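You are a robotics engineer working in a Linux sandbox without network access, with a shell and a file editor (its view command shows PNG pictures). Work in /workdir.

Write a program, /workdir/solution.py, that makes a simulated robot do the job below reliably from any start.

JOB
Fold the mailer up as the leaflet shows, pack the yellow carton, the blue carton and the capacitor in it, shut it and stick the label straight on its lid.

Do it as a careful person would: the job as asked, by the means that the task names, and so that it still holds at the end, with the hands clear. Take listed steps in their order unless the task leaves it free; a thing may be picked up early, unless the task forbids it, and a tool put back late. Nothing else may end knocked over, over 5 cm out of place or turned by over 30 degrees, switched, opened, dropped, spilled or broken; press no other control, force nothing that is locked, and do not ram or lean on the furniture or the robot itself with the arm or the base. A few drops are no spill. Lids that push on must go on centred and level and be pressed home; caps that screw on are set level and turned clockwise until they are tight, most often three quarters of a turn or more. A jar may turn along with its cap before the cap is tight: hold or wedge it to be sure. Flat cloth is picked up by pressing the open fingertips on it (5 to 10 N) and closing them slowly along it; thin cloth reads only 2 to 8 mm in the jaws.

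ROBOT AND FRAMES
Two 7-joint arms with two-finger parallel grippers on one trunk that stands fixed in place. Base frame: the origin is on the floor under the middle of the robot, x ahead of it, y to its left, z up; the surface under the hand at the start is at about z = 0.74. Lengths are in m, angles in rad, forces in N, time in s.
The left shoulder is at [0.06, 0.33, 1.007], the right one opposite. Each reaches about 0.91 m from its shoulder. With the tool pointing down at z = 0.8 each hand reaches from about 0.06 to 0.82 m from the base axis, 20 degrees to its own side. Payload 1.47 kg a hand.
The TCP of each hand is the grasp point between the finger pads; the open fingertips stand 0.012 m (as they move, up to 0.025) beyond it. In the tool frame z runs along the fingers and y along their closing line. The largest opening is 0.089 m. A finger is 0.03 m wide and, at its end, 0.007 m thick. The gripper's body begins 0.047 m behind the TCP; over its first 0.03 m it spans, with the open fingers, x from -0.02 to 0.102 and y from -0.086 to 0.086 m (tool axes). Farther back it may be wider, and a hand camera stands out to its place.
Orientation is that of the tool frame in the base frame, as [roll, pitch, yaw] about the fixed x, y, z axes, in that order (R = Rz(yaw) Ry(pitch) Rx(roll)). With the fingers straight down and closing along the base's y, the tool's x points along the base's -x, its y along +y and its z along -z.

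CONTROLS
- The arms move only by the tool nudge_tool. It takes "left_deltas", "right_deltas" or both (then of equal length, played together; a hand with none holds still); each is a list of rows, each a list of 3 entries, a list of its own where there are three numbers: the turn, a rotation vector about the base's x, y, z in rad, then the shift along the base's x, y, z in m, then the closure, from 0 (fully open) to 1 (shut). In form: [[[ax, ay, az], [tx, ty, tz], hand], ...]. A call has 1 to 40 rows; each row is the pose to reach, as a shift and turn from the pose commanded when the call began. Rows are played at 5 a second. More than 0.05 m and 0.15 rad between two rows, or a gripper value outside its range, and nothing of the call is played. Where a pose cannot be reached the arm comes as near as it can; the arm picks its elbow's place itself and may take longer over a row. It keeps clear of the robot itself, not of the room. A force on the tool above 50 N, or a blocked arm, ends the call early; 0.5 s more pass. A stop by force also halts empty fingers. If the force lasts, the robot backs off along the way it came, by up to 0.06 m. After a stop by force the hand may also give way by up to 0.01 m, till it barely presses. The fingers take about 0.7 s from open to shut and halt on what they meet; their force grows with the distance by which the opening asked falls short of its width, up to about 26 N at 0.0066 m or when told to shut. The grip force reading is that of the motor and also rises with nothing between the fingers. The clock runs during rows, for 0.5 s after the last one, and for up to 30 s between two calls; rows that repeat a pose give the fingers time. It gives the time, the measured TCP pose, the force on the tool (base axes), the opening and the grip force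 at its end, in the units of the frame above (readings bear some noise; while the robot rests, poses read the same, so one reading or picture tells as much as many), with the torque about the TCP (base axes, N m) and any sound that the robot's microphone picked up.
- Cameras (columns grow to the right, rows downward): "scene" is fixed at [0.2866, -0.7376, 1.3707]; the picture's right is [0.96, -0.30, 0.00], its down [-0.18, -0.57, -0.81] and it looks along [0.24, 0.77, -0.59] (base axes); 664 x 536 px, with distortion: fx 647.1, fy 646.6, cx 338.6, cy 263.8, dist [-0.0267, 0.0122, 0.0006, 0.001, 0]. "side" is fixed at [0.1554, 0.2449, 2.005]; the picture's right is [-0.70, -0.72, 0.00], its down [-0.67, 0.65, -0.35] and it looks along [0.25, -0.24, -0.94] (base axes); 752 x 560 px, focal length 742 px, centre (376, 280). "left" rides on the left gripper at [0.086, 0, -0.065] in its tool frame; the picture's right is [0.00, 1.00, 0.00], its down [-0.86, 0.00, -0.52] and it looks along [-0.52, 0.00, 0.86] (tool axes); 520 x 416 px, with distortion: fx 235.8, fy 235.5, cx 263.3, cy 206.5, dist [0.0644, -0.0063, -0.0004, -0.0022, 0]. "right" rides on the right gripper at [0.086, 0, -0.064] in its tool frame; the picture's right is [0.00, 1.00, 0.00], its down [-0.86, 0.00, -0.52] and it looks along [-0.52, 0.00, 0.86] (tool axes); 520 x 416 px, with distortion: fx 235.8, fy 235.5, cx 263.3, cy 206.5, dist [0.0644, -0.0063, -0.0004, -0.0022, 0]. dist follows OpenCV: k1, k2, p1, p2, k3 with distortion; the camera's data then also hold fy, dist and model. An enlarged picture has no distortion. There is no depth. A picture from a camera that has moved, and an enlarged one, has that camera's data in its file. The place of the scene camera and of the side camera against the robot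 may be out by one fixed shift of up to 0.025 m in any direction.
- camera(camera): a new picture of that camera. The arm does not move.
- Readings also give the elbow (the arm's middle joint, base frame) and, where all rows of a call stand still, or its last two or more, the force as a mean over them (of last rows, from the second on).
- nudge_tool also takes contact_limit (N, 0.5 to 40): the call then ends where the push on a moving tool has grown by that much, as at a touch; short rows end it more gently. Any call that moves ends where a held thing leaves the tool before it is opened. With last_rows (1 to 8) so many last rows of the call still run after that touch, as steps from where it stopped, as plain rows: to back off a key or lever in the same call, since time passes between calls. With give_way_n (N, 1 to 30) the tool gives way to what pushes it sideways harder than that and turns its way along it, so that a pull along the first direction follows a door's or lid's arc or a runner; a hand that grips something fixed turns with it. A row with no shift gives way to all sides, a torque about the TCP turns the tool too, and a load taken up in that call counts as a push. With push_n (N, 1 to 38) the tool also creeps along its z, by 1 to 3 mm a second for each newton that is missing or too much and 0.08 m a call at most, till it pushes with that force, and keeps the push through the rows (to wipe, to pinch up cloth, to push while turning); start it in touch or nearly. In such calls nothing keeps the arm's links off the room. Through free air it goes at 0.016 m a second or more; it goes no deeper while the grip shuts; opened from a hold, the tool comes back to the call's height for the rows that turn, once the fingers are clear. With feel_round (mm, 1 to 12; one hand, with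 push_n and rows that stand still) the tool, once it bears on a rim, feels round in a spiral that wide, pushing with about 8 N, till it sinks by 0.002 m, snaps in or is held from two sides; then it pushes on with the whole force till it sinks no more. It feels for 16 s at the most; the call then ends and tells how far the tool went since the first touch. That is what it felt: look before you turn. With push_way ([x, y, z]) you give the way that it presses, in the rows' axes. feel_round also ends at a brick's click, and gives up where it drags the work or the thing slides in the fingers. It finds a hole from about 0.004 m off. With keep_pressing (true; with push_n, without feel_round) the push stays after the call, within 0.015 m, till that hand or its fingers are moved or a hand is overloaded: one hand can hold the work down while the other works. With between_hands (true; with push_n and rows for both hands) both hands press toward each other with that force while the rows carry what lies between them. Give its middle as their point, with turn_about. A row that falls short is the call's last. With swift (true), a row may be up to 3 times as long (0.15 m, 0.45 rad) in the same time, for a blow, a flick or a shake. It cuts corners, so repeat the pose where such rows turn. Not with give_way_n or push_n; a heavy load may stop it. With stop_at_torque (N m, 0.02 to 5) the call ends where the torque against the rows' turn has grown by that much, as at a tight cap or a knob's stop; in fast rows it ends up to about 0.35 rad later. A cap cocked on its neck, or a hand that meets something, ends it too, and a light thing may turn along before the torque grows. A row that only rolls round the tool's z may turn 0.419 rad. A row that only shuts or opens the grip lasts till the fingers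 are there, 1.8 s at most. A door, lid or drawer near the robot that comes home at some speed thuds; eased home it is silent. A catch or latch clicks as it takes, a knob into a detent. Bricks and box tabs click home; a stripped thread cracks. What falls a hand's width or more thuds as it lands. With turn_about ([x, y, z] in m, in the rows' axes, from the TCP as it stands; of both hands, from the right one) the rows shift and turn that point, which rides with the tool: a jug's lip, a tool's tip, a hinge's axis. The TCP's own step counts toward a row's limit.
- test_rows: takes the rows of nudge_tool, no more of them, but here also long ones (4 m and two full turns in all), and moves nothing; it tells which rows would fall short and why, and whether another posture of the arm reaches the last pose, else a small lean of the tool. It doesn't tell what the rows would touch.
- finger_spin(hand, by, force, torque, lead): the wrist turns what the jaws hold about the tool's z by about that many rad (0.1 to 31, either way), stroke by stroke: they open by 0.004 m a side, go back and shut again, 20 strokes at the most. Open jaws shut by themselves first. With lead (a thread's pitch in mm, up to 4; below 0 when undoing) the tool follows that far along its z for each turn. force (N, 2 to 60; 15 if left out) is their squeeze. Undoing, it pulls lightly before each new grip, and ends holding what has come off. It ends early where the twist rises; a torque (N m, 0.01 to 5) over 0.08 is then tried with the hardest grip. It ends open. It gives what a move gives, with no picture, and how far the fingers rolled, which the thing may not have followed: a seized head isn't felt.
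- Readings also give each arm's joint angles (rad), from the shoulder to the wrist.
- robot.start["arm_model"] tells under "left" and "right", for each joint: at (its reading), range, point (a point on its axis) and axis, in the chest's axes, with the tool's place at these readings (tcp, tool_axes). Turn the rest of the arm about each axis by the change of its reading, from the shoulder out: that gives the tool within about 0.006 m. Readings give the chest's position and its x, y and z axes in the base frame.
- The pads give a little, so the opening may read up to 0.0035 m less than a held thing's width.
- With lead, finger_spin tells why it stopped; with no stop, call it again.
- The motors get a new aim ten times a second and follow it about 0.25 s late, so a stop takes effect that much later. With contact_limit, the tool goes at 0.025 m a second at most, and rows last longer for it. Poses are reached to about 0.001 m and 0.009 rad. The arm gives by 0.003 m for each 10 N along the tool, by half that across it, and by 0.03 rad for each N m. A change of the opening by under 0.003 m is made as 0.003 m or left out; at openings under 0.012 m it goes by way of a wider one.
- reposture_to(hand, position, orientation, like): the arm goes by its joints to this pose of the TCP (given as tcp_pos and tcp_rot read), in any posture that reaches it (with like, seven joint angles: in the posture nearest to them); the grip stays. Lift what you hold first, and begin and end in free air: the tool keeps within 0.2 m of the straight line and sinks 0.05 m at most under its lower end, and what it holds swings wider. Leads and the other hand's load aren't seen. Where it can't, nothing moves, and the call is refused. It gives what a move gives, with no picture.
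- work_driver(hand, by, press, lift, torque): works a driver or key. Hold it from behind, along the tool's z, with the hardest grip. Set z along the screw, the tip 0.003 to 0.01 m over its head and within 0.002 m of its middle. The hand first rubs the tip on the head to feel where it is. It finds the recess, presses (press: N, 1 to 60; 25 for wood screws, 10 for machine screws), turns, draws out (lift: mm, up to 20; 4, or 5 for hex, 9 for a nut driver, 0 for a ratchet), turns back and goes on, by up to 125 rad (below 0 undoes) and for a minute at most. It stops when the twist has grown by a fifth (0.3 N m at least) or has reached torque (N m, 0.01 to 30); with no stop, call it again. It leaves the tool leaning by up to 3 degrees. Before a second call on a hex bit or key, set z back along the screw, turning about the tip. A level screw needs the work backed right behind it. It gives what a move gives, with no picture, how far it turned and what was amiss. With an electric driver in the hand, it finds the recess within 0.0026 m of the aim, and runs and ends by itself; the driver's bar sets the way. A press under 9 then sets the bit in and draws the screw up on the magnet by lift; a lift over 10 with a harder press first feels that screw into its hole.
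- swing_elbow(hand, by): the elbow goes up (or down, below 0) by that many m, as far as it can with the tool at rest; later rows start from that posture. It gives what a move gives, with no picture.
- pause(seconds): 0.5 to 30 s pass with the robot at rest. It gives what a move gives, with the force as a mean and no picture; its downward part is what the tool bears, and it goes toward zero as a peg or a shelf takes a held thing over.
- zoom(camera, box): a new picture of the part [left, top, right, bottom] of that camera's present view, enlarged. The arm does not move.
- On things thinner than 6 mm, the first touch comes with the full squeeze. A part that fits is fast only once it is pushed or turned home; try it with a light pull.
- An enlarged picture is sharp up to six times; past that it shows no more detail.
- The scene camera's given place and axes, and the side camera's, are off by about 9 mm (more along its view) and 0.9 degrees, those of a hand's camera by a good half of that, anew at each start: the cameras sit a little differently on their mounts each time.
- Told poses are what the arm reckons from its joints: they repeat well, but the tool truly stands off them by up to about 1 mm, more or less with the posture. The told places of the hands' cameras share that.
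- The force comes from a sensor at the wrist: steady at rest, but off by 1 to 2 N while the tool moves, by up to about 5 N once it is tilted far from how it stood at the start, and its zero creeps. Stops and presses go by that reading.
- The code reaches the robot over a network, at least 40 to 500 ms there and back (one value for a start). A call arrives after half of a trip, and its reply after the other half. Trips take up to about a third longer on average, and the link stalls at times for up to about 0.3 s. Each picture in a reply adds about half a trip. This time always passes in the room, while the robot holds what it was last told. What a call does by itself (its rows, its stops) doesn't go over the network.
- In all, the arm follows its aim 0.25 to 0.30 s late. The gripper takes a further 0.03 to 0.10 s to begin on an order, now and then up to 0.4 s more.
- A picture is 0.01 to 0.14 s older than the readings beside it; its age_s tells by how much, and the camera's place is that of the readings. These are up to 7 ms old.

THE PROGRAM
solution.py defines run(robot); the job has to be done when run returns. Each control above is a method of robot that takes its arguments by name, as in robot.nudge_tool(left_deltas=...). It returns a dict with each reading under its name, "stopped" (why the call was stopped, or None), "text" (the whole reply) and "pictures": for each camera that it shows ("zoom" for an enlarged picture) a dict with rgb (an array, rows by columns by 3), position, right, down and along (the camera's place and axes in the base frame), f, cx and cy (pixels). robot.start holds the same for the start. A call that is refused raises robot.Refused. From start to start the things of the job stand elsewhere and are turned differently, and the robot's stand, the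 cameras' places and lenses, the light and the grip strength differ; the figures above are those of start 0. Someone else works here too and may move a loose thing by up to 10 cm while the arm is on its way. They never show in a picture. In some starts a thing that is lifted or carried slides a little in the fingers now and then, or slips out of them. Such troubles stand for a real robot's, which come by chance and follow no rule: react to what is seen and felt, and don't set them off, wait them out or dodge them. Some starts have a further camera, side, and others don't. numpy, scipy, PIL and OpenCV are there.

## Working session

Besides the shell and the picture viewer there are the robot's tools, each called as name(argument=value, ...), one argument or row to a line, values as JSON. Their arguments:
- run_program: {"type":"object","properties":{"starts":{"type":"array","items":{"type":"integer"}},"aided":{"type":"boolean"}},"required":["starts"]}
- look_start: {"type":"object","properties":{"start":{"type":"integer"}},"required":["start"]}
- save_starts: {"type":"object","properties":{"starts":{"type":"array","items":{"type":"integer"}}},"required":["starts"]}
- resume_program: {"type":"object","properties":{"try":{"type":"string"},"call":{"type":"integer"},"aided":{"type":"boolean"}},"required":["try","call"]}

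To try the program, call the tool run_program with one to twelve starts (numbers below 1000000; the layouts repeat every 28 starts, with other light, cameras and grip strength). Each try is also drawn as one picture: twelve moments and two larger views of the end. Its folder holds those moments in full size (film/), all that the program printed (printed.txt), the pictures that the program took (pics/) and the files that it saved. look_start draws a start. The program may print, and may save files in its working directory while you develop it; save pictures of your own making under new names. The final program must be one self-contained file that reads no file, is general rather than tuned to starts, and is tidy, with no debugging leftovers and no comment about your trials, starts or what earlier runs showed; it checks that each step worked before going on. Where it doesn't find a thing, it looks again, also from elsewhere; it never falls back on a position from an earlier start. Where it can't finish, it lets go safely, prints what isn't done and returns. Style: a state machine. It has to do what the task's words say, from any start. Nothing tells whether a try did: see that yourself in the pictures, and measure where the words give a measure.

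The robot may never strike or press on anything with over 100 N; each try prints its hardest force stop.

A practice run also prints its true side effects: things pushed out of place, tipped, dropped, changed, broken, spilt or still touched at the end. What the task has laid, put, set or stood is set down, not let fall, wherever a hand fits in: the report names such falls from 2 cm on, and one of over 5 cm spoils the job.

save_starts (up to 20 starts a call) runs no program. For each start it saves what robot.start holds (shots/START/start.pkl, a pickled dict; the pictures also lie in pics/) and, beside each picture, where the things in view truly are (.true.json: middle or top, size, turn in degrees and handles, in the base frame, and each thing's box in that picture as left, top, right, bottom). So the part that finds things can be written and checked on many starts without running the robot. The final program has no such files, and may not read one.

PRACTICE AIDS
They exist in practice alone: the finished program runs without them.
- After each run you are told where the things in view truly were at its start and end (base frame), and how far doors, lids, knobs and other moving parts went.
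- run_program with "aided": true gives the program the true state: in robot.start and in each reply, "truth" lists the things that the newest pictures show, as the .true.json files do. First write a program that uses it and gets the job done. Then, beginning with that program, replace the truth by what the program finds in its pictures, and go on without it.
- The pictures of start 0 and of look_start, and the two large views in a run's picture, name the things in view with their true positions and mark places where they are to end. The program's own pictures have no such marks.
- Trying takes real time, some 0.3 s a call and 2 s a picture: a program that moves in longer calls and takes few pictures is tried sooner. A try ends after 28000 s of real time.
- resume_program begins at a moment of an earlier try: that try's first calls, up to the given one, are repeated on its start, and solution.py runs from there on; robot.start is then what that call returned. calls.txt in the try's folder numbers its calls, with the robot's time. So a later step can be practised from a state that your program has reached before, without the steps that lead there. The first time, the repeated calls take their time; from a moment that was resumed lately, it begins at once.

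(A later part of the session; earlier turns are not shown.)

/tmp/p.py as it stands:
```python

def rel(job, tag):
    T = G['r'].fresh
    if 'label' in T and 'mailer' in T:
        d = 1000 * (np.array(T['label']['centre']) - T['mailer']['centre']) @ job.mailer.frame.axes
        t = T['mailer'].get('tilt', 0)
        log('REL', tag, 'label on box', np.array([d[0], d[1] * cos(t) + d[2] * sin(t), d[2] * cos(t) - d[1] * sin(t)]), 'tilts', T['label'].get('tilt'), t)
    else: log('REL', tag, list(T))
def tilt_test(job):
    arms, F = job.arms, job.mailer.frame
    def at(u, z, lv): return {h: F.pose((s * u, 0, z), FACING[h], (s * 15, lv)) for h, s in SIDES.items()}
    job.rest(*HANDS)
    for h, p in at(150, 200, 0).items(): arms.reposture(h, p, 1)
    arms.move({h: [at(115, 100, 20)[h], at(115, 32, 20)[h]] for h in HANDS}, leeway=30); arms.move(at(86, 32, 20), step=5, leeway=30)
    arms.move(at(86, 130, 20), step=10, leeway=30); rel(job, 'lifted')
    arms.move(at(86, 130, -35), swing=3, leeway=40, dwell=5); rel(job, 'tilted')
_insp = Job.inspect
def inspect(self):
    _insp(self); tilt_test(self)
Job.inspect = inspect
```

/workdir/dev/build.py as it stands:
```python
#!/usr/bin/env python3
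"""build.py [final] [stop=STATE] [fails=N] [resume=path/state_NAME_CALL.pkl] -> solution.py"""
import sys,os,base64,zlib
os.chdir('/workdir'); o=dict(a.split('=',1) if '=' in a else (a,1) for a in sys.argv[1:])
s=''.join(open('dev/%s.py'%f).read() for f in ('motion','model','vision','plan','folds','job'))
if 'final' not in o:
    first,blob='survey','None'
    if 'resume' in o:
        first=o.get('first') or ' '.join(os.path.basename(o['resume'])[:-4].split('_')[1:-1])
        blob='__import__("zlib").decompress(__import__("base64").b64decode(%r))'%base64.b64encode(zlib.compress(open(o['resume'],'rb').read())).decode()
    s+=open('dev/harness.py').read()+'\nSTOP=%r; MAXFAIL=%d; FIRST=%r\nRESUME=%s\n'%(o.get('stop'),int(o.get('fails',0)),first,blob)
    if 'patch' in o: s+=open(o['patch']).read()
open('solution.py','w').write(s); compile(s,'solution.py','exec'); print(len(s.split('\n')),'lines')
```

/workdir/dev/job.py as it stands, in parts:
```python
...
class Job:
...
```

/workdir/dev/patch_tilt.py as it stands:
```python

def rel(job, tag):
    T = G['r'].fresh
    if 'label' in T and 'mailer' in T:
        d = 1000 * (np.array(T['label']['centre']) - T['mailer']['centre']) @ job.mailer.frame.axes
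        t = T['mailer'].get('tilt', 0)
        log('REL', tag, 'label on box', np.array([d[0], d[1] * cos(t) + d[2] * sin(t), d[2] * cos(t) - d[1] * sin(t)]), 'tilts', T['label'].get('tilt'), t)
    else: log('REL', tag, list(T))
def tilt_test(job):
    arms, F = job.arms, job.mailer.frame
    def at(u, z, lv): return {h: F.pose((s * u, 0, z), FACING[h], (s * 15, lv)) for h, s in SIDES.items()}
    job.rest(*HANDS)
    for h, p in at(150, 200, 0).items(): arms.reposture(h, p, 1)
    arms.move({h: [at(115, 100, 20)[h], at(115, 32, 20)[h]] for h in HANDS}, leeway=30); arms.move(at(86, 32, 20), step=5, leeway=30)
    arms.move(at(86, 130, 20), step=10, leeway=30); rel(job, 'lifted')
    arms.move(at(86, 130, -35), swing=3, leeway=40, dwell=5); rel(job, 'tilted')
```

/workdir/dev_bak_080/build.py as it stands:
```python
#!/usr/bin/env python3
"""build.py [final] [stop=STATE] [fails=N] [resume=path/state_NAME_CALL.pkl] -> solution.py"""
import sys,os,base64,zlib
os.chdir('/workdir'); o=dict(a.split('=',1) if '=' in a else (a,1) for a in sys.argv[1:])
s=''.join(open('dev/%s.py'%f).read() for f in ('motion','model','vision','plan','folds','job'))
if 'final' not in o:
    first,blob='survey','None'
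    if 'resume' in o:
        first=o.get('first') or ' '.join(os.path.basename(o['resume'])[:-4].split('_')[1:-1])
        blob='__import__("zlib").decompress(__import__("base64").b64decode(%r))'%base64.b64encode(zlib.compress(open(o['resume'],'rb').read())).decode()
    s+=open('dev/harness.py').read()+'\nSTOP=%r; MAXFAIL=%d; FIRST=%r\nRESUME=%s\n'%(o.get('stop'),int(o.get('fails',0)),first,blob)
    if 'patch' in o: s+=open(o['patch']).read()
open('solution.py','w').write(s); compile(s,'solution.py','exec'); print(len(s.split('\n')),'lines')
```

```bash
cd /workdir && cat shots/0/pics/000_scene.true.json | head -150; ls shots/0 shots/0/pics; ls v | head -100
```

```text
{"time_s": 0.0, "things": [{"name": "mailer", "centre": [0.451, -0.114, 0.741], "size": [0.171, 0.103, 0.003], "yaw": -101.0, "tilt": 0, "foot_top_z": [0.74, 0.743], "box": [274, 310, 362, 405]}, {"name": "yellow carton", "centre": [0.436, 0.207, 0.749], "size": [0.058, 0.036, 0.018], "yaw": 130.0, "tilt": 0, "foot_top_z": [0.74, 0.758], "box": [237, 214, 277, 241]}, {"name": "mailer inside", "top": [0.455, -0.114, 0.743], "size": [0.127, 0.076], "yaw": -101.0}, {"name": "blue carton", "centre": [0.682, 0.219, 0.748], "size": [0.04, 0.04, 0.017], "yaw": -104.0, "tilt": 0, "foot_top_z": [0.74, 0.757], "box": [376, 193, 401, 212]}, {"name": "capacitor", "centre": [0.576, 0.058, 0.749], "size": [0.047, 0.03, 0.019], "yaw": -76.0, "tilt": 0, "foot_top_z": [0.74, 0.759], "box": [347, 247, 378, 277]}, {"name": "label", "centre": [0.56, -0.348, 0.816], "size": [0.05, 0.068, 0.0], "yaw": -121.0, "tilt": 0, "foot_top_z": [0.815, 0.816], "box": [437, 408, 507, 458]}, {"name": "mailer left inner wall", "centre": [0.485, 0.063, 0.741], "handles": [[0.489, 0.084, 0.741]], "moves": "turns", "axis": [0.98, -0.19, 0.0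], "pivot": [0.48, 0.035, 0.741], "now": -0.0, "shut_open": [90.0, 0.0], "box": [275, 261, 339, 286]}, {"name": "mailer left wall top", "centre": [0.479, 0.032, 0.741], "moves": "turns", "axis": [0.98, -0.19, 0.0], "pivot": [0.478, 0.029, 0.741], "now": -0.0, "shut_open": [90.0, 0.0], "box": [275, 283, 339, 289]}, {"name": "mailer left front ear", "centre": [0.393, 0.005, 0.741], "handles": [[0.4, 0.021, 0.741]], "moves": "turns", "axis": [0.98, -0.19, 0.0], "pivot": [0.386, -0.017, 0.741], "now": -0.0, "shut_open": [90.0, 0.0], "box": [235, 295, 273, 318]}, {"name": "mailer left outer wall", "centre": [0.473, 0.0, 0.741], "moves": "turns", "axis": [0.98, -0.19, 0.0], "pivot": [0.467, -0.029, 0.741], "now": -0.0, "shut_open": [90.0, 0.0], "box": [273, 284, 346, 315]}, {"name": "mailer right outer wall", "centre": [0.429, -0.227, 0.741], "moves": "turns", "axis": [-0.98, 0.19, 0.0], "pivot": [0.434, -0.198, 0.741], "now": -0.0, "shut_open": [90.0, 0.0], "box": [277, 399, 369, 445]}, {"name": "mailer right wall top", "centre": [0.423, -0.259, 0.741], "moves": "turns", "axis": [-0.98, 0.19, 0.0], "pivot": [0.423, -0.256, 0.741], "now": -0.0, "shut_open": [90.0, 0.0], "box": [282, 436, 366, 449]}, {"name": "mailer right front ear", "centre": [0.353, -0.201, 0.741], "handles": [[0.353, -0.219, 0.741]], "moves": "turns", "axis": [-0.98, 0.19, 0.0], "pivot": [0.355, -0.179, 0.741], "now": -0.0, "shut_open": [90.0, 0.0], "box": [232, 403, 276, 437]}, {"name": "mailer right inner wall", "centre": [0.416, -0.291, 0.741], "handles": [[0.412, -0.312, 0.741]], "moves": "turns", "axis": [-0.98, 0.19, 0.0], "pivot": [0.422, -0.262, 0.741], "now": -0.0, "shut_open": [90.0, 0.0], "box": [282, 441, 371, 492]}, {"name": "mailer right back ear", "centre": [0.509, -0.232, 0.741], "handles":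 [[0.502, -0.248, 0.741]], "moves": "turns", "axis": [-0.98, 0.19, 0.0], "pivot": [0.515, -0.21, 0.741], "now": 0.0, "shut_open": [90.0, 0.0], "box": [363, 393, 408, 427]}, {"name": "mailer left back ear", "centre": [0.549, -0.026, 0.741], "handles": [[0.548, -0.008, 0.741]], "moves": "turns", "axis": [0.98, -0.19, 0.0], "pivot": [0.547, -0.048, 0.741], "now": 0.0, "shut_open": [90.0, 0.0], "box": [344, 289, 384, 311]}]}shots/0:
pics
start.pkl

shots/0/pics:
000_left.json
000_left.png
000_left.true.json
000_right.json
000_right.png
000_right.true.json
000_scene.json
000_scene.png
000_scene.true.json
000_side.json
000_side.png
000_side.true.json
a.png
b.png
c.png
leaf.png
leaf2.png
m.png
m179.png
s0.png
s1.png
s2.png
s3.png
scenes0.png
scenes12.png
scenes24.png
show.png
```

resume_program(
  try="runs/086_start137",
  call=387,
  aided=true,
)

```text
start 137: the program ran to its end; ended at 1020 s after 54 calls; force stops 0; side effects: sp box right side is still touched; sp box left side is still touched; picture: runs/093_start137/film.png
truly, at the start (base frame, m): mailer middle [0.575, -0.057, 0.741], turned -101.0 degrees; yellow carton middle [0.683, 0.193, 0.749], turned 100.0 degrees; mailer inside top [0.579, -0.057, 0.743], turned -101.0 degrees; blue carton middle [0.614, 0.221, 0.748], turned 53.0 degrees; capacitor middle [0.5, 0.212, 0.749], turned -177.0 degrees; label middle [0.582, -0.395, 0.816], turned -102.0 degrees; mailer left front ear middle [0.516, 0.061, 0.741], turned to -0.0 degrees (shut 90.0, open 0.0); mailer right front ear middle [0.477, -0.145, 0.741], turned to -0.0 degrees (shut 90.0, open 0.0); mailer left inner wall middle [0.609, 0.12, 0.741], turned to -0.0 degrees (shut 90.0, open 0.0); mailer left wall top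 middle [0.603, 0.089, 0.741], turned to -0.0 degrees (shut 90.0, open 0.0); mailer left outer wall middle [0.596, 0.057, 0.741], turned to -0.0 degrees (shut 90.0, open 0.0); mailer right inner wall middle [0.541, -0.234, 0.741], turned to -0.0 degrees (shut 90.0, open 0.0); mailer right wall top middle [0.547, -0.202, 0.741], turned to -0.0 degrees (shut 90.0, open 0.0); mailer front wall middle [0.496, -0.042, 0.741], turned to 0.0 degrees (shut 90.0, open 0.0); mailer right outer wall middle [0.553, -0.17, 0.741], turned to -0.0 degrees (shut 90.0, open 0.0); mailer left back ear middle [0.673, 0.032, 0.741], turned to 0.0 degrees (shut 90.0, open 0.0)
truly, at the end (base frame, m): mailer middle [0.558, 0.001, 0.85], turned -93.0 degrees; yellow carton middle [0.541, 0.049, 0.841], turned -3.0 degrees; mailer inside top [0.559, 0.001, 0.854], turned -93.0 degrees; blue carton middle [0.532, -0.045, 0.834], turned -3.0 degrees; capacitor middle [0.535, 0.006, 0.837], turned -3.0 degrees; label middle [0.509, -0.017, 0.884], turned -93.0 degrees; mailer left wall top middle [0.513, 0.085, 0.884], turned to 90.2 degrees (shut 90.0, open 0.0); mailer right wall top middle [0.506, -0.078, 0.884], turned to 86.4 degrees (shut 90.0, open 0.0); mailer right outer wall middle [0.53, -0.083, 0.867], turned to 90.5 degrees (shut 90.0, open 0.0); mailer left outer wall middle [0.537, 0.088, 0.867], turned to 90.5 degrees (shut 90.0, open 0.0); mailer right inner wall middle [0.529, -0.076, 0.868], turned to 92.8 degrees (shut 90.0, open 0.0); mailer left inner wall middle [0.537, 0.081, 0.868], turned to 89.1 degrees (shut 90.0, open 0.0); mailer right lid wing middle [0.526, -0.07, 0.871], turned to 94.2 degrees (shut 90.0, open 0.0); mailer left lid wing middle [0.533, 0.075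, 0.872], turned to 94.7 degrees (shut 90.0, open 0.0); mailer right back ear middle [0.548, -0.08, 0.889], turned to 91.2 degrees (shut 90.0, open 0.0); mailer left back ear middle [0.555, 0.084, 0.889], turned to 91.2 degrees (shut 90.0, open 0.0)
truly, parts that move: mailer left front ear turns from 90 (shut) to 0 (open) degrees: -0 at the start, -6.7 to 149.9 on the way, 89.4 at the end; mailer right front ear turns from 90 (shut) to 0 (open) degrees: -0 at the start, -6.7 to 144.3 on the way, 89.4 at the end; mailer left inner wall turns from 90 (shut) to 0 (open) degrees: -0 at the start, -0 to 110.3 on the way, 89.1 at the end; mailer left wall top turns from 90 (shut) to 0 (open) degrees: -0 at the start, -0.1 to 96.7 on the way, 90.2 at the end; mailer left outer wall turns from 90 (shut) to 0 (open) degrees: -0 at the start, -0 to 90.5 on the way, 90.5 at the end; mailer right inner wall turns from 90 (shut) to 0 (open) degrees: -0 at the start, -0 to 109 on the way, 92.8 at the end; mailer right wall top turns from 90 (shut) to 0 (open) degrees: -0 at the start, -0.9 to 98.9 on the way, 86.4 at the end; mailer front wall turns from 90 (shut) to 0 (open) degrees: 0 at the start, 0 to 139.6 on the way, 89.3 at the end
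The mailer is folded, packed, shut and labelled.
```

View /workdir/v/leaf2.png

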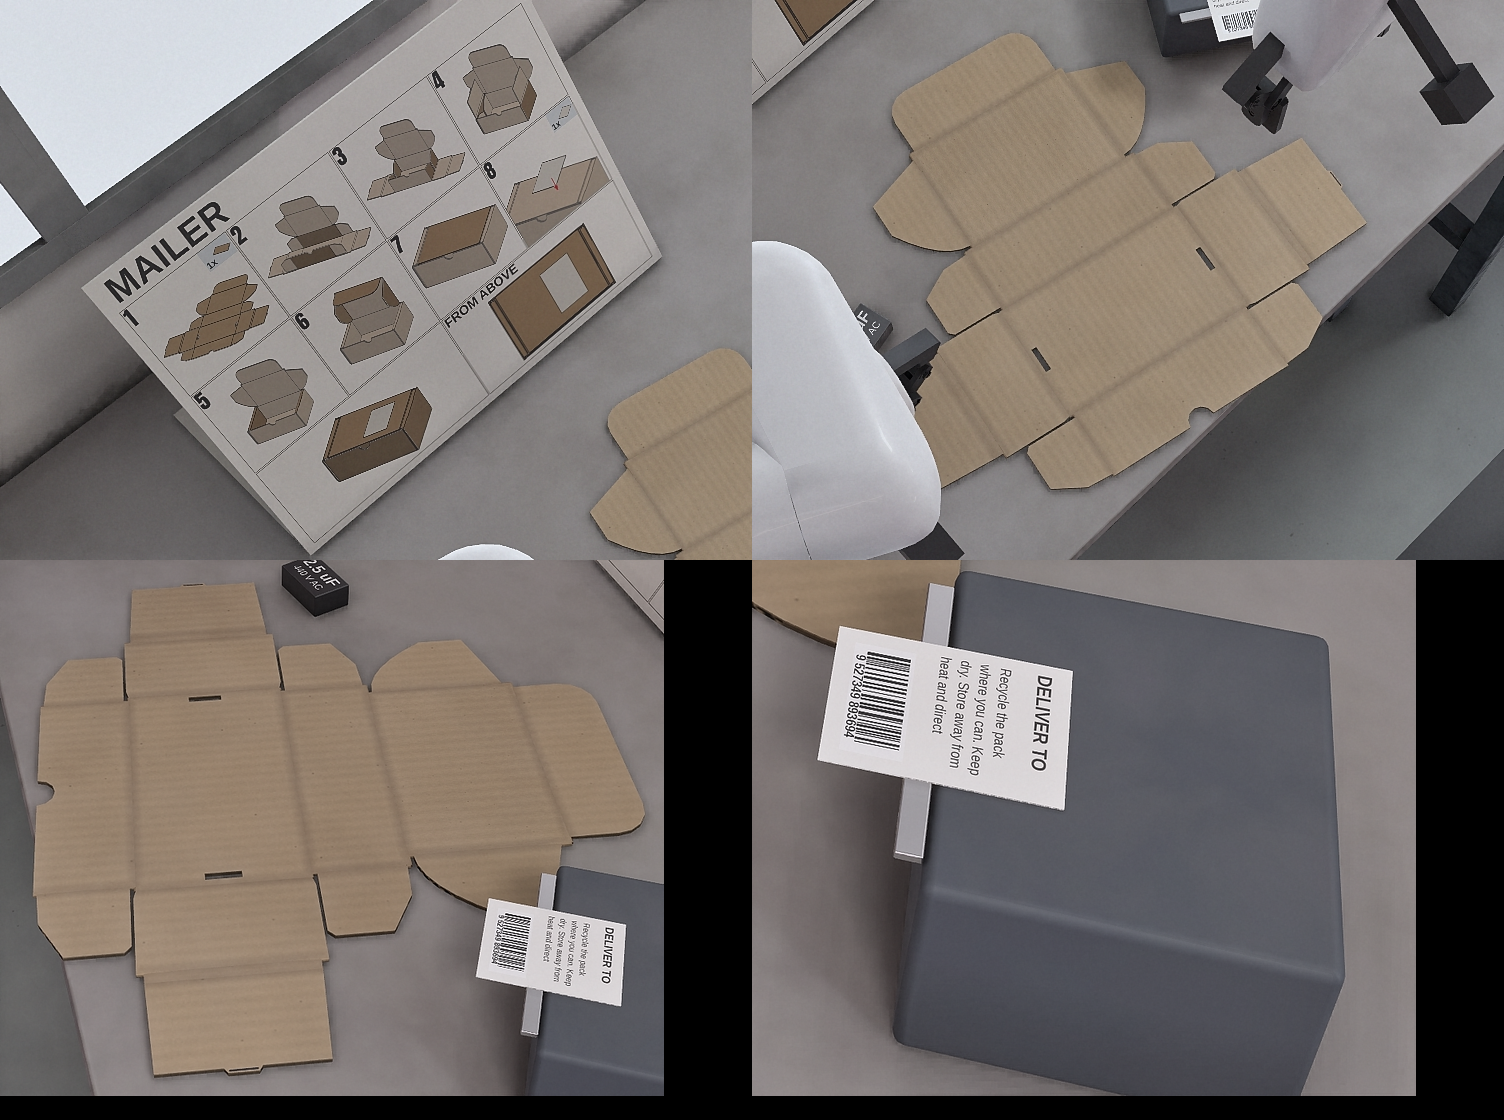

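View /workdir/v/leaf.png

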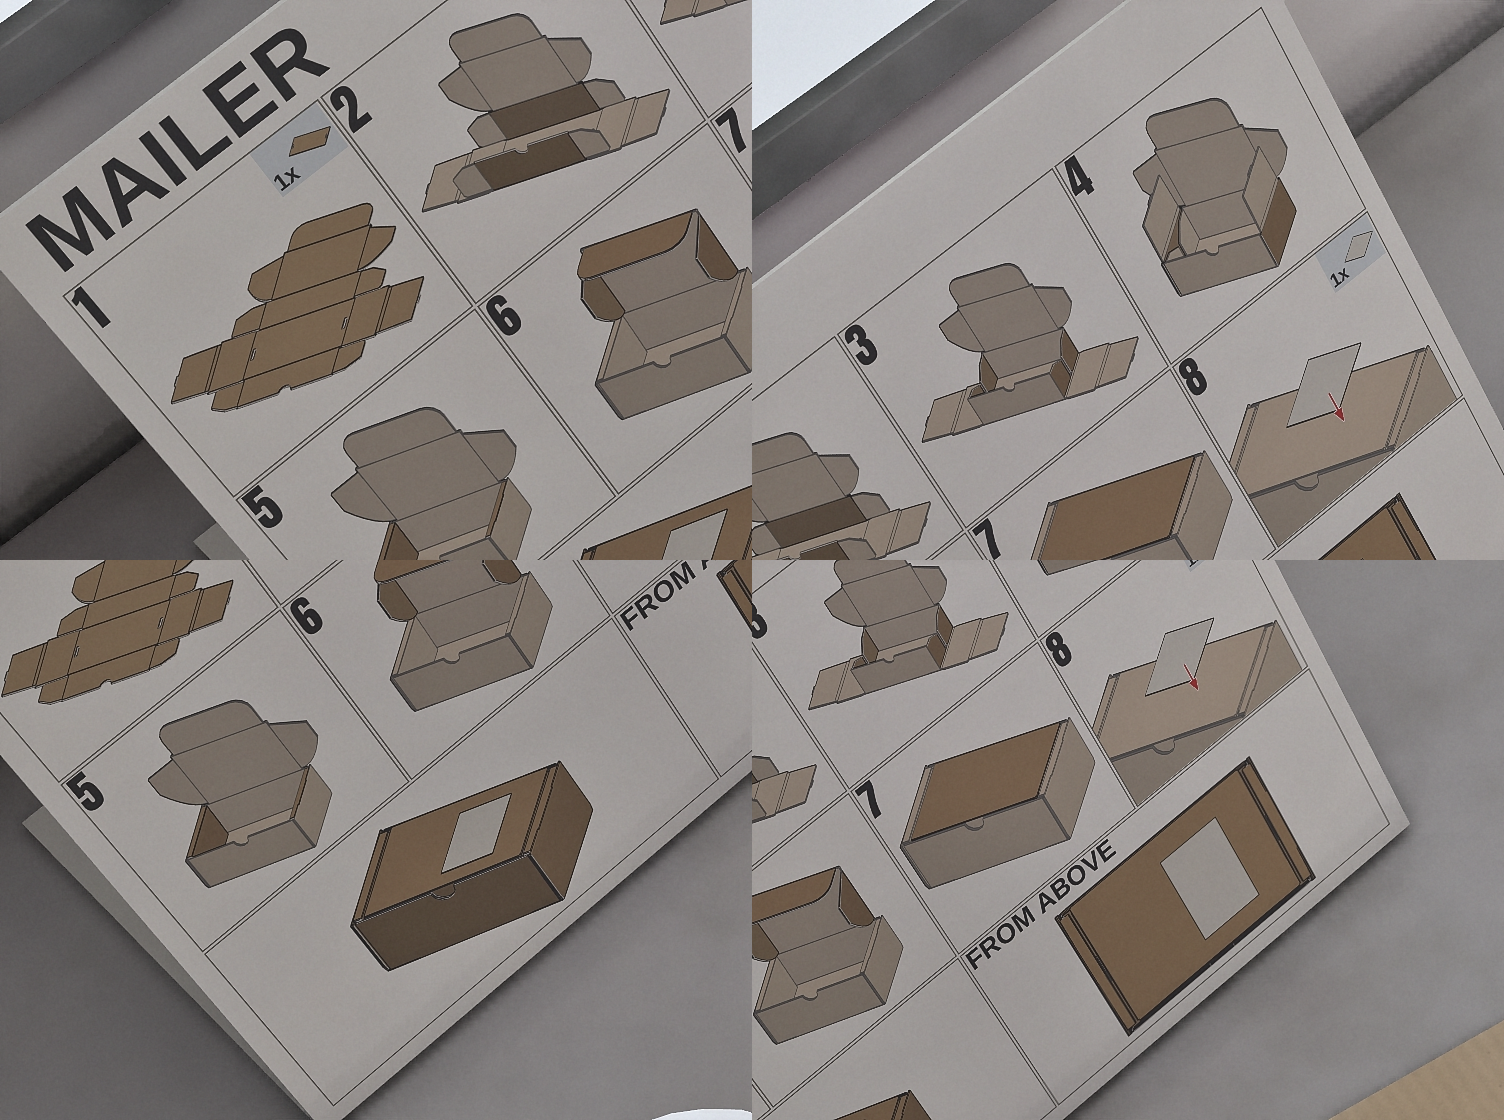

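```bash
cd /workdir; sed 's/ J\[[^]]*\]//g' runs/093_start137/log.txt | cut -c1-260 | tail -70
```

```text
== peel call 387 t884 real0 J [72,-17,-46,126,-1,46,116] [43,-11,-19,126,11,47,108]
  . 388 t888 view_from l [-229.4,-106,260.8] [0.4,0.1,-0.3] g0.0 r [365.1,35.1,185.9] [0.3,-0.3,0.3] g88.8 | Ltop=90 Lfe=89 Lout=90 Lw=95 Lin=89 Rtop=86 Lbe=90 Rout=90 Rbe=90 
  item 389 labe sup 1.00 err [-0.7,0.8,0.6]
  . 390 t890 rest r [230.2,-84.5,260.3] [0,-0.3,0.3] g0.0 | Rfe=89 Rw=94 Rin=93 
  . 391 t891 rest l [-229.5,-106.1,260.8] [0.5,0.1,-0.4] g0.0 | 
  . repo 392 l 1 [62,-25,-40,126,-17,75,119] [79,-34,-52,125,-27,79,128] 1.1s
  . repo 393 r 0 [42,-19,-22,125,-7,73,90] [22,-17,-5,125,-1,72,-61] 3.8s
  . 395 t900 peel_label r [386.1,-0.6,99.9] [0.6,1.4,0.6] g30.4 | LAB [397.9,73.4,76] yaw-9 tilt 0 
  . 396 t902 peel_label r [393.6,49.9,79] [0.7,1.3,0.5] g30.4 | LAB [397.9,73.4,76] yaw-9 tilt 0 
  . 397 t905 peel_label r [393.9,52.5,76.8] [0.6,1.3,1.2] g0.4 | LAB [397.1,69.3,82] yaw-9 tilt 48 
  . 398 t909 peel_label r [393.9,52.6,134.9] [0.5,1.4,0.6] g0.4 | LAB [397.1,69.3,123] yaw-9 tilt 46 
  . 399 t911 peel_label r [393.9,52.1,185.1] [0.7,1.3,0.7] g0.4 | lid=91 F=89 LAB [397.1,69.3,173] yaw-9 tilt 47 
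== stick call 399 t911 real25 J [79,-34,-52,125,-27,79,128] [-2,10,1,162,12,-60,-92]
  . 401 t915 stick_label r [19.9,-22.3,146.9] [0.5,1.7,0.4] g0.4 | tuck=88 B=91 LAB [20.2,-4.4,135] yaw-1 tilt 47 
  . 402 t919 stick_label r [19.6,-22.4,71.3] [0.5,1.9,0.6] g0.4 | LAB [20,-1.4,64] yaw-1 tilt 14 
  . 403 t922 view_from l [54.6,-21.6,198] [0.4,0.3,-0.3] g0.0 | 
  laid 404 sup 1.00 [0.2,1.2,-0.3,16.1] true [-0,-0.4,-1.3]
  . 406 t929 pin l [20.9,19.7,64.3] [0.2,0.3,-0.1] g0.0 | 
  . 407 t931 bear l [20.1,19.2,60.5] [-1.4,-1,6.8] g0.0 | 
  . 408 t932 stick_label l [20.2,19.2,60.5] [-1.1,-0.6,6.4] g0.0 r [20,-22.1,75] [0.1,1.7,0.6] g10.0 | LAB [20,-1.4,63] yaw-1 tilt 13 
  . 409 t935 stick_label l [20.3,19.2,60.5] [-1.1,-0.6,6.5] g0.0 r [20.3,-50.5,76.2] [0.4,1.8,0.8] g10.0 | LAB [20,-1.4,60] yaw-1 tilt 3 
  . 410 t937 stick_label l [20.3,19.2,60.5] [-1.1,-0.6,6.5] g0.0 r [20,-56.2,85.7] [0.5,2.1,0.5] g0.0 | LAB [20,-1.4,60] yaw-1 tilt 3 
  . 411 t939 stick_label l [20.3,19.2,60.5] [-1,-0.5,6.4] g0.0 r [20.7,-21.7,68.7] [0.3,1.8,1] g0.0 | LAB [20,-1.4,60] yaw-1 tilt 3 
  . 412 t941 bear l [20.3,19.2,60.5] [-1,-0.5,6.3] g0.0 r [20.5,-22.8,67.8] [-0.3,2.5,5.8] g0.0 | 
  . 413 t942 ease l [20.5,20.4,60.9] [-0.2,-0.3,0.7] g0.0 r [20.5,-22.8,67.8] [-0.4,1.9,6] g0.0 | 
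  . 414 t943 back_out l [20.8,20.3,105.2] [0.3,0.2,-0.3] g0.0 r [20.5,-22.8,67.8] [-0.4,1.9,6] g0.0 | 
  . 415 t945 rise l [20.9,20.1,239.9] [0.3,-0.1,-0.5] g0.0 r [20.5,-22.8,67.8] [-0.3,2,5.9] g0.0 | 
  . 416 t948 rest l [-229,-107.2,259.2] [0.6,0.2,-0.4] g0.0 r [20.7,-23,67.8] [1.5,1.2,6.5] g0.0 | 
  . 417 t949 ease r [19.9,-22.1,67.8] [0,2,1.1] g0.0 | 
  . 418 t952 stick_label r [19.9,-122.4,212.8] [0.5,1.8,0.5] g0.0 | LAB [20,-1.4,60] yaw-1 tilt 3 
  . repo 419 r 0 [50,24,31,132,87,-78,-119] [11,-17,4,125,1,72,108] 5.3s
== smooth call 419 t957 real88 J [83,-37,-54,125,-29,81,128] [11,-17,4,125,1,72,108]
  . 420 t960 view_from l [54.3,-22.6,197.9] [0.3,0.2,-0.2] g0.0 | 
  laid 421 sup 1.00 [0,-0.4,-0.7,33.6] true [0,-1.4,-1.3]
  . 423 t965 smooth_label l [10.7,26.4,168.3] [0.3,0.3,-0.3] g0.0 | LAB [20,-1.4,60] yaw-1 tilt 3 
  . 425 t979 smooth_label l [30,-27.5,68.4] [0.2,0.1,-0.3] g0.0 | M [1.9,0.7,-0.3] LAB [22.9,0.7,60] yaw-1 tilt 3 
  . 426 t980 back_out l [29.9,-27.9,113.8] [0.2,0.2,-0.2] g0.0 | M [1.9,0.7,-0.3] 
  . 427 t982 rise l [30.2,-27.9,239.4] [0.4,0.1,-0.1] g0.0 | M [1.9,0.7,-0.3] 
  . 428 t984 rest l [-229.5,-106.5,259.3] [0.4,0.2,-0.3] g0.0 | M [1.9,0.7,-0.3] 
== inspect call 428 t984 real110 J [88,-42,-56,124,-34,83,131] [11,-17,4,125,1,72,108]
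  . 429 t987 view_from l [-99.3,-36.9,258.2] [0.1,-0.1,-0.4] g0.0 r [104.9,-27.3,258.6] [-1.2,1.4,0.2] g0.0 | M [1.9,0.7,-0.3] 
  look 431 lr sup 0.70 err [1,0.3,0.4] lid=91/92 moved [2.9,1,0.1]
  . 432 t992 view_from l [51.8,-24.8,197.5] [0.2,0.2,-0.6] g0.0 r [227.1,-86,259.9] [-0.3,-0.2,0.1] g0.0 | 
  laid 433 sup 1.00 [-0.4,0.3,-1,34.4] true [0,-0.4,-1.4]
  . 434 t995 rest l [-232.4,-107.4,259.5] [0.4,0.2,-0.3] g0.0 r [226.9,-86,259.9] [-0.1,-0.4,0.3] g0.0 | 
  . 435 t996 rest l [-232,-107,259.6] [0.4,0.1,-0.3] g0.0 r [227.1,-86,259.8] [-0.2,-0.2,0.4] g0.0 | 
  . repo 436 l 1 [66,-27,-43,125,-18,76,118] [118,-36,-91,113,-24,62,-147] 6.0s
  . repo 437 r 1 [11,-18,5,125,1,72,105] [114,-36,-86,117,-26,60,-139] 5.6s
  . 438 t1009 tilt_test l [-115,-0.3,31.8] [0.4,0.2,0.3] g0.0 r [115.1,0.2,32.7] [-1,-0.7,0.1] g0.0 | 
  . 439 t1011 tilt_test l [-97.6,2.5,32.2] [-17.1,-1.6,4.5] g0.0 r [95.9,3.2,32.2] [15.6,-1.8,4.9] g0.0 | M [-0.1,2.7,-0.4] 
  . 440 t1014 tilt_test l [-98.1,2.9,127.3] [-16.8,-0.2,-0.6] g0.0 r [95.6,2.9,127.5] [15.6,-0.3,-0.8] g0.0 | M [-1.1,2.7,-0.4] 
REL lifted label on box [21,-0,58] tilts 3 0
  . 441 t1020 tilt_test l [-97.9,2.8,127.7] [-15.1,-0.3,-1.6] g0.0 r [96.8,2.8,127.2] [15,1.8,-0.7] g0.0 | M [0.5,29.8,-0.4] 
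REL tilted label on box [20.2,0.2,58.9] tilts 57 55
!! The mailer is folded, packed, shut and labelled.
== end call 441 t1020 real139
```

```bash
cd /workdir
cat dev/patch_tilt.py > /tmp/p.py; cat >> /tmp/p.py <<'E'
def smooth_label(self):
    tilt_test(self); raise SystemExit
_sm = Job.smooth_label
def smooth_label(self):
    tilt_test(self)
Job.smooth_label = smooth_label
Job.inspect = lambda self: None
E
python3 dev/build.py fails=2 resume=runs/086_start137/state_peel_387.pkl patch=/tmp/p.py; cat dev/harness.py; tail -32 runs/088_start179/calls.txt | cut -c1-200
```

```text
2261 lines


# ================================================================ development harness (not part of the final program)
import pickle, time, os, sys, traceback
from PIL import Image
LOG = open('log.txt', 'w')
def fmt(x):
    if isinstance(x, np.ndarray): return '[' + ','.join('%.1f' % v for v in x.ravel()).replace('.0', '') + ']'
    return '%.2f' % x if isinstance(x, (float, np.floating)) else str(x)
def log(*a): print(*map(fmt, a), file=LOG, flush=True)
_print = print
def print(*a, **k):
    if k: return _print(*a, **k)
    log('!!', *a); _print(*[str(x)[:110] for x in a])
NAMES = {'front wall': 'front', 'back wall': 'back', 'tuck flap': 'tuck', 'outer wall': 'outer', 'wall top': 'top', 'inner wall': 'inner', 'lid wing': 'wing'}
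def true_name(n):
    n = n[7:]
    for k, v in NAMES.items(): n = n.replace(k, v)
    return n
def short(n): return n.replace('left ', 'L').replace('right ', 'R').replace('front ear', 'fe').replace('back ear', 'be').replace('front', 'F').replace('back', 'B').replace('outer', 'out').replace('inner', 'in').replace('wing', 'w')
class Proxy:
    def __init__(s, robot): s._r = robot; s.calls = 0; s.T = {}; s.fresh = {}; s.time = 0; s.shots = []; s.take(robot.start)
    def take(s, z):
        s.time = z.get('time', s.time); s.fresh = {t['name']: t for t in z.get('truth', [])}; s.T.update(s.fresh)
    def __getattr__(s, k):
        f = getattr(s._r, k)
        if k in ('start', 'Refused'): return f
        def g(**kw):
            s.calls += 1; z = s.last = f(**kw); s.take(z); return z
        return g
G = {}
def true_frame(n):
    t = G['r'].T.get(n)
    return t and Frame(1000 * t['centre'][0], 1000 * t['centre'][1], t['yaw'])
def true_angles(T): return {true_name(n): t['now'] for n, t in T.items() if 'now' in t}
def off(F, n, m=360):
    t = true_frame(n)
    return np.r_[t.local(F.origin)[:2], (F.yaw - t.yaw + m / 2) % m - m / 2] if t else ''
def dump(tag, obj):
    G['n'] = G.get('n', 0) + 1
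    pickle.dump(obj, open('d%04d_%s.pkl' % (G['r'].calls, tag), 'wb'))
_shoot = Eyes.shoot
def shoot(self, hand, solids=None, margin=30.0):
    r = G['r']; zoom = r._r.zoom; got = {}
    v = _shoot(self, hand, solids, margin)
    return v
_init = View.__init__
def vinit(self, shot, hand, poses, error):
    self.raw = ({k: shot[k] for k in ('position', 'right', 'down', 'along', 'f', 'cx', 'cy')}, cv2.imencode('.jpg', shot['rgb'], [1, 97])[1], hand, {h: vars(p) for h, p in poses.items()})
    _init(self, shot, hand, poses, error)
View.__init__ = vinit
def raw(views): return [(*v.raw, v.error) for v in views]
_fm = fit_mailer
def fit_mailer(views, mailer, slack, creases=()):
    t0 = time.process_time(); seen, fit = _fm(views, mailer, slack, creases); T = G['r'].T; A = true_angles(T)
    dump('mailer', dict(views=raw(views), frame=frame_values(mailer.frame), angles=mailer.angles, slack=slack, creases=creases, T=T))
    show = [n for n in creases if creases[n] > 5 or abs(seen.angles[n] - A.get(n, seen.angles[n])) > 5]
    log('  look', G['r'].calls, ''.join(v.hand[0] for v in views), 'sup', fit.support, 'err', off(seen.frame, 'mailer'), *['%s=%.0f/%.0f' % (short(n), seen.angles[n], A.get(n, np.nan)) for n in show], 'moved', np.r_[mailer.frame.local(seen.frame.origin)[:2], wrap(seen.frame.yaw - mailer.frame.yaw)])
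    return seen, fit
_fi = fit_item
def fit_item(views, name, item, slack):
    seen, fit = _fi(views, name, item, slack)
    dump('item', dict(views=raw(views), name=name, frame=frame_values(item.frame) + [item.frame.origin[2]], size=item.size, slack=slack, T=G['r'].T))
    log('  item', G['r'].calls, name[:4], 'sup', fit.support, 'err', off(seen.frame, name, 90 if name[0] == 'b' else 180))
    return seen, fit
_fl = fit_laid_label
def fit_laid_label(view, place, raised):
    fit = _fl(view, place, raised); t = true_frame('label')
    dump('laid', dict(views=raw([view]), frame=frame_values(place) + [place.origin[2]], raised=raised, T=G['r'].T))
    log('  laid', G['r'].calls, 'sup', fit.support, fit.values, 'true', np.r_[place.local(t.origin)[:2], wrap(t.yaw - place.yaw)] if t else '')
    return fit
_cal = calibrate
def calibrate(views, mailer):
    b, E, fit = _cal(views, mailer); dump('survey', dict(views=raw(views), T=G['r'].T)); log('  cal sup', fit.support, 'err', off(b.frame, 'mailer'), *E.values())
    return b, E, fit
_att = Arms.attempt
def attempt(self, paths, *a, **k):
    out = _att(self, paths, *a, **k); r = self.reply; job = G['job']
    F = job.mailer.frame if job.mailer else job.place
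    notes = [l[:170] for l in r['text'].split('\n') if 'heard' in l]
    where = [f.name for f in traceback.extract_stack() if f.name not in ('attempt', 'move', 'run', 'enter', 'enter2', '<module>', 'travel', 'approach', '<lambda>')][-1]
    line = [G['r'].calls, 't%.0f' % r['time'], where]
    for h in HANDS:
        if h in paths or h in self.bearing:
            line += [h[0], F.local(self.measured(h).about(self.aim[h].point).at), self.force(h) @ F.axes, 'g%.1f' % self.gap(h), 'J' + fmt(np.round(np.degrees(r[h + '_joint angles'])))]
    A = true_angles(G['r'].fresh); last = G.setdefault('A', {})
    ch = {n: v for n, v in A.items() if abs(v - last.get(n, 0)) >= 2}; last.update(ch)
    line += ['|'] + ['%s=%.0f' % (short(n), v) for n, v in ch.items()]
    if 'mailer' in G['r'].fresh:
        e = -off(F, 'mailer')
        if np.abs(e).max() > 1.5: line += ['M', e]
    if 'label' in G['r'].fresh and 'label' in where:
        t = G['r'].fresh['label']; line += ['LAB', F.local(1000 * np.array(t['centre'])), 'yaw%.0f' % (t['yaw'] - F.yaw), 'tilt', t.get('tilt')]
    bad = out[0] or any('short' in n for n in notes)
    log('  *' if bad else '  .', *line, (out[0] or '').replace('out of reach, approached as far as the arm can','').replace('; the commanded pose is now the measured one','')[:150], *notes)
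    return out
Arms.attempt = attempt
_rp = Arms.reposture
def reposture(self, hand, pose, elbow=0):
    q0 = self.reply[hand + '_joint angles']; t0 = G['r'].time; _rp(self, hand, pose, elbow)
    log('  . repo', G['r'].calls, hand[0], elbow, np.round(np.degrees(q0)), np.round(np.degrees(self.reply[hand + '_joint angles'])), '%.1fs' % (G['r'].time - t0))
Arms.reposture = reposture
_ms = Arms.misses
def misses(self, hand, poses):
    n = _ms(self, hand, poses); t = G['r'].last['text']
    where = [f.name for f in traceback.extract_stack() if f.name not in ('misses', 'approach')][-1]
    if n or 'every' not in t: log('  reach', G['r'].calls, where, n, t.replace('\n', ' ').replace('(1 is at the shoulder)', '').replace('would fall short', '')[:200])
    return n
Arms.misses = misses
def pack_state(job):
    P = lambda p: vars(p)
    FV = lambda f: [*frame_values(f), f.origin[2]]
    return dict(aim={h: P(p) for h, p in job.arms.aim.items()}, bearing=job.arms.bearing, reply={k: v for k, v in job.arms.reply.items() if k != 'pictures'},
                eyes=(job.eyes.errors, job.eyes.mounts), place=FV(job.place), mailer=job.mailer and (FV(job.mailer.frame), job.mailer.angles), table=job.table and vars(job.table),
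                label=job.label and (FV(job.label.frame), job.label.size), items={n: (FV(i.frame), i.size) for n, i in job.items.items()}, hold=job.hold, calls=G['r'].calls, T=G['r'].T,
                extra={k: v for k, v in vars(job).items() if isinstance(v, (bool, int, float, str, set, list))})
def unpack_state(S, robot):
    job = Job.__new__(Job); job.robot = robot; job.working = (); job.unsure = False; job.aside = {}; vars(job).update(S['extra'])
    a = job.arms = Arms.__new__(Arms); a.robot = robot; a.reply = S['reply']; a.bearing = S['bearing']; a.clicks = 0; a.aim = {h: Pose(**p) for h, p in S['aim'].items()}
    e = job.eyes = Eyes.__new__(Eyes); e.robot = robot; e.arms = a; e.errors, e.mounts = S['eyes']
    job.place = Frame(*S['place']); job.mailer = S['mailer'] and Mailer(Frame(*S['mailer'][0]), S['mailer'][1]); job.hold = S['hold']
    job.table = None
    if S['table']: job.table = Table.__new__(Table); vars(job.table).update(S['table'])
    job.label = S['label'] and Item(Frame(*S['label'][0]), S['label'][1]); job.items = {n: Item(Frame(*f), z) for n, (f, z) in S['items'].items()}
    robot.calls = S['calls']; robot.T = {**S['T'], **robot.T}
    return job
class Halt(BaseException): pass
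_enter = Job.enter
def enter2(self, state):
    pickle.dump(pack_state(self), open('state_%s_%d.pkl' % (state.replace(' ', '_'), G['r'].calls), 'wb'))
    log('==', state, 'call', G['r'].calls, 't%.0f' % G['r'].time, 'real%.0f' % (time.time() - G['t0']), 'J', *[np.round(np.degrees(self.arms.reply[h + '_joint angles'])) for h in HANDS], *(['place', np.array(frame_values(self.place)), 'edge', self.table.edge] if state == 'align' else []))
    if state == STOP: raise Halt
    _enter(self, state)
Job.enter = enter2
_wd = Job.withdraw
def withdraw(self):
    G['fails'] = G.get('fails', 0) + 1
    if G['fails'] > MAXFAIL: raise Halt
    _wd(self)
Job.withdraw = withdraw
def run(robot):
    r = G['r'] = Proxy(robot); G['t0'] = time.time()
    job = G['job'] = unpack_state(pickle.loads(RESUME), r) if RESUME else Job(r)
    try: job.run(FIRST)
    except Halt: pass
    except Exception: log(traceback.format_exc()); _print(traceback.format_exc()[-500:])
    log('== end call', r.calls, 't%.0f' % r.time, 'real%.0f' % (time.time() - G['t0']))
556 1290.7 s nudge_tool
557 1290.9 s zoom
558 1292.3 s nudge_tool
559 1293.6 s nudge_tool
560 1294.7 s nudge_tool
561 1296.8 s nudge_tool
562 1299.3 s nudge_tool
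563 1299.5 s zoom
564 1299.8 s zoom
565 1303.5 s nudge_tool
566 1303.7 s zoom
567 1307.3 s nudge_tool
568 1307.5 s zoom
569 1311.2 s nudge_tool
570 1311.3 s zoom
571 1312.8 s nudge_tool
572 1314.1 s nudge_tool
573 1315.2 s nudge_tool
574 1317.9 s nudge_tool
575 1320.5 s nudge_tool
576 1320.6 s zoom
577 1320.9 s zoom
578 1325.3 s nudge_tool
579 1325.5 s zoom
580 1329.1 s nudge_tool
581 1329.3 s zoom
582 1332.9 s nudge_tool
583 1333.1 s zoom
584 1334.5 s nudge_tool
585 1335.8 s nudge_tool
586 1336.9 s nudge_tool
587 1339.6 s nudge_tool
```

resume_program(
  try="runs/086_start137",
  call=387,
  aided=true,
)

```text
start 137: the program ran to its end; ended at 981 s after 39 calls; force stops 0; side effects: sp box right side is still touched; sp box left side is still touched; picture: runs/094_start137/film.png
truly, at the start (base frame, m): mailer middle [0.575, -0.057, 0.741], turned -101.0 degrees; yellow carton middle [0.683, 0.193, 0.749], turned 100.0 degrees; mailer inside top [0.579, -0.057, 0.743], turned -101.0 degrees; blue carton middle [0.614, 0.221, 0.748], turned 53.0 degrees; capacitor middle [0.5, 0.212, 0.749], turned -177.0 degrees; label middle [0.582, -0.395, 0.816], turned -102.0 degrees; mailer left front ear middle [0.516, 0.061, 0.741], turned to -0.0 degrees (shut 90.0, open 0.0); mailer right front ear middle [0.477, -0.145, 0.741], turned to -0.0 degrees (shut 90.0, open 0.0); mailer left inner wall middle [0.609, 0.12, 0.741], turned to -0.0 degrees (shut 90.0, open 0.0); mailer left wall top middle [0.603, 0.089, 0.741], turned to -0.0 degrees (shut 90.0, open 0.0); mailer left outer wall middle [0.596, 0.057, 0.741], turned to -0.0 degrees (shut 90.0, open 0.0); mailer right inner wall middle [0.541, -0.234, 0.741], turned to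 -0.0 degrees (shut 90.0, open 0.0); mailer right wall top middle [0.547, -0.202, 0.741], turned to -0.0 degrees (shut 90.0, open 0.0); mailer front wall middle [0.496, -0.042, 0.741], turned to 0.0 degrees (shut 90.0, open 0.0); mailer right outer wall middle [0.553, -0.17, 0.741], turned to -0.0 degrees (shut 90.0, open 0.0); mailer left back ear middle [0.673, 0.032, 0.741], turned to 0.0 degrees (shut 90.0, open 0.0)
truly, at the end (base frame, m): mailer middle [0.556, 0.004, 0.849], turned -92.0 degrees; mailer inside top [0.557, 0.004, 0.853], turned -92.0 degrees; blue carton middle [0.53, -0.042, 0.833], turned -2.0 degrees; label middle [0.507, -0.014, 0.883], turned -92.0 degrees; mailer right wall top middle [0.505, -0.075, 0.884], turned to 86.4 degrees (shut 90.0, open 0.0); mailer left wall top middle [0.511, 0.088, 0.883], turned to 90.2 degrees (shut 90.0, open 0.0); mailer right outer wall middle [0.528, -0.08, 0.866], turned to 90.5 degrees (shut 90.0, open 0.0); mailer left outer wall middle [0.535, 0.091, 0.866], turned to 90.5 degrees (shut 90.0, open 0.0); mailer right inner wall middle [0.528, -0.073, 0.867], turned to 92.9 degrees (shut 90.0, open 0.0); mailer left inner wall middle [0.534, 0.084, 0.866], turned to 89.1 degrees (shut 90.0, open 0.0); mailer right lid wing middle [0.525, -0.067, 0.871], turned to 94.2 degrees (shut 90.0, open 0.0); mailer left lid wing middle [0.531, 0.078, 0.87], turned to 94.7 degrees (shut 90.0, open 0.0); mailer right front ear middle [0.513, -0.076, 0.842], turned to 91.2 degrees (shut 90.0, open 0.0); mailer lid middle [0.51, 0.006, 0.882], turned to 91.4 degrees (shut 90.0, open 0.0); mailer back wall middle [0.562, 0.004, 0.907], turned to 91.1 degrees (shut 90.0, open 0.0); mailer tuck flap middle [0.504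, 0.006, 0.826], turned to 88.1 degrees (shut 90.0, open 0.0)
truly, parts that move: mailer left front ear turns from 90 (shut) to 0 (open) degrees: -0 at the start, -0 to 89.4 on the way, 89.4 at the end; mailer right front ear turns from 90 (shut) to 0 (open) degrees: -0 at the start, -0 to 91.2 on the way, 91.2 at the end; mailer left inner wall turns from 90 (shut) to 0 (open) degrees: -0 at the start, -0 to 89.1 on the way, 89.1 at the end; mailer left wall top turns from 90 (shut) to 0 (open) degrees: -0 at the start, -0 to 90.3 on the way, 90.2 at the end; mailer left outer wall turns from 90 (shut) to 0 (open) degrees: -0 at the start, -0 to 90.5 on the way, 90.5 at the end; mailer right inner wall turns from 90 (shut) to 0 (open) degrees: -0 at the start, -0 to 92.9 on the way, 92.9 at the end; mailer right wall top turns from 90 (shut) to 0 (open) degrees: -0 at the start, -0 to 86.5 on the way, 86.4 at the end; mailer front wall turns from 90 (shut) to 0 (open) degrees: 0 at the start, 0 to 89.3 on the way, 89.3 at the end
The mailer is folded, packed, shut and labelled.
```

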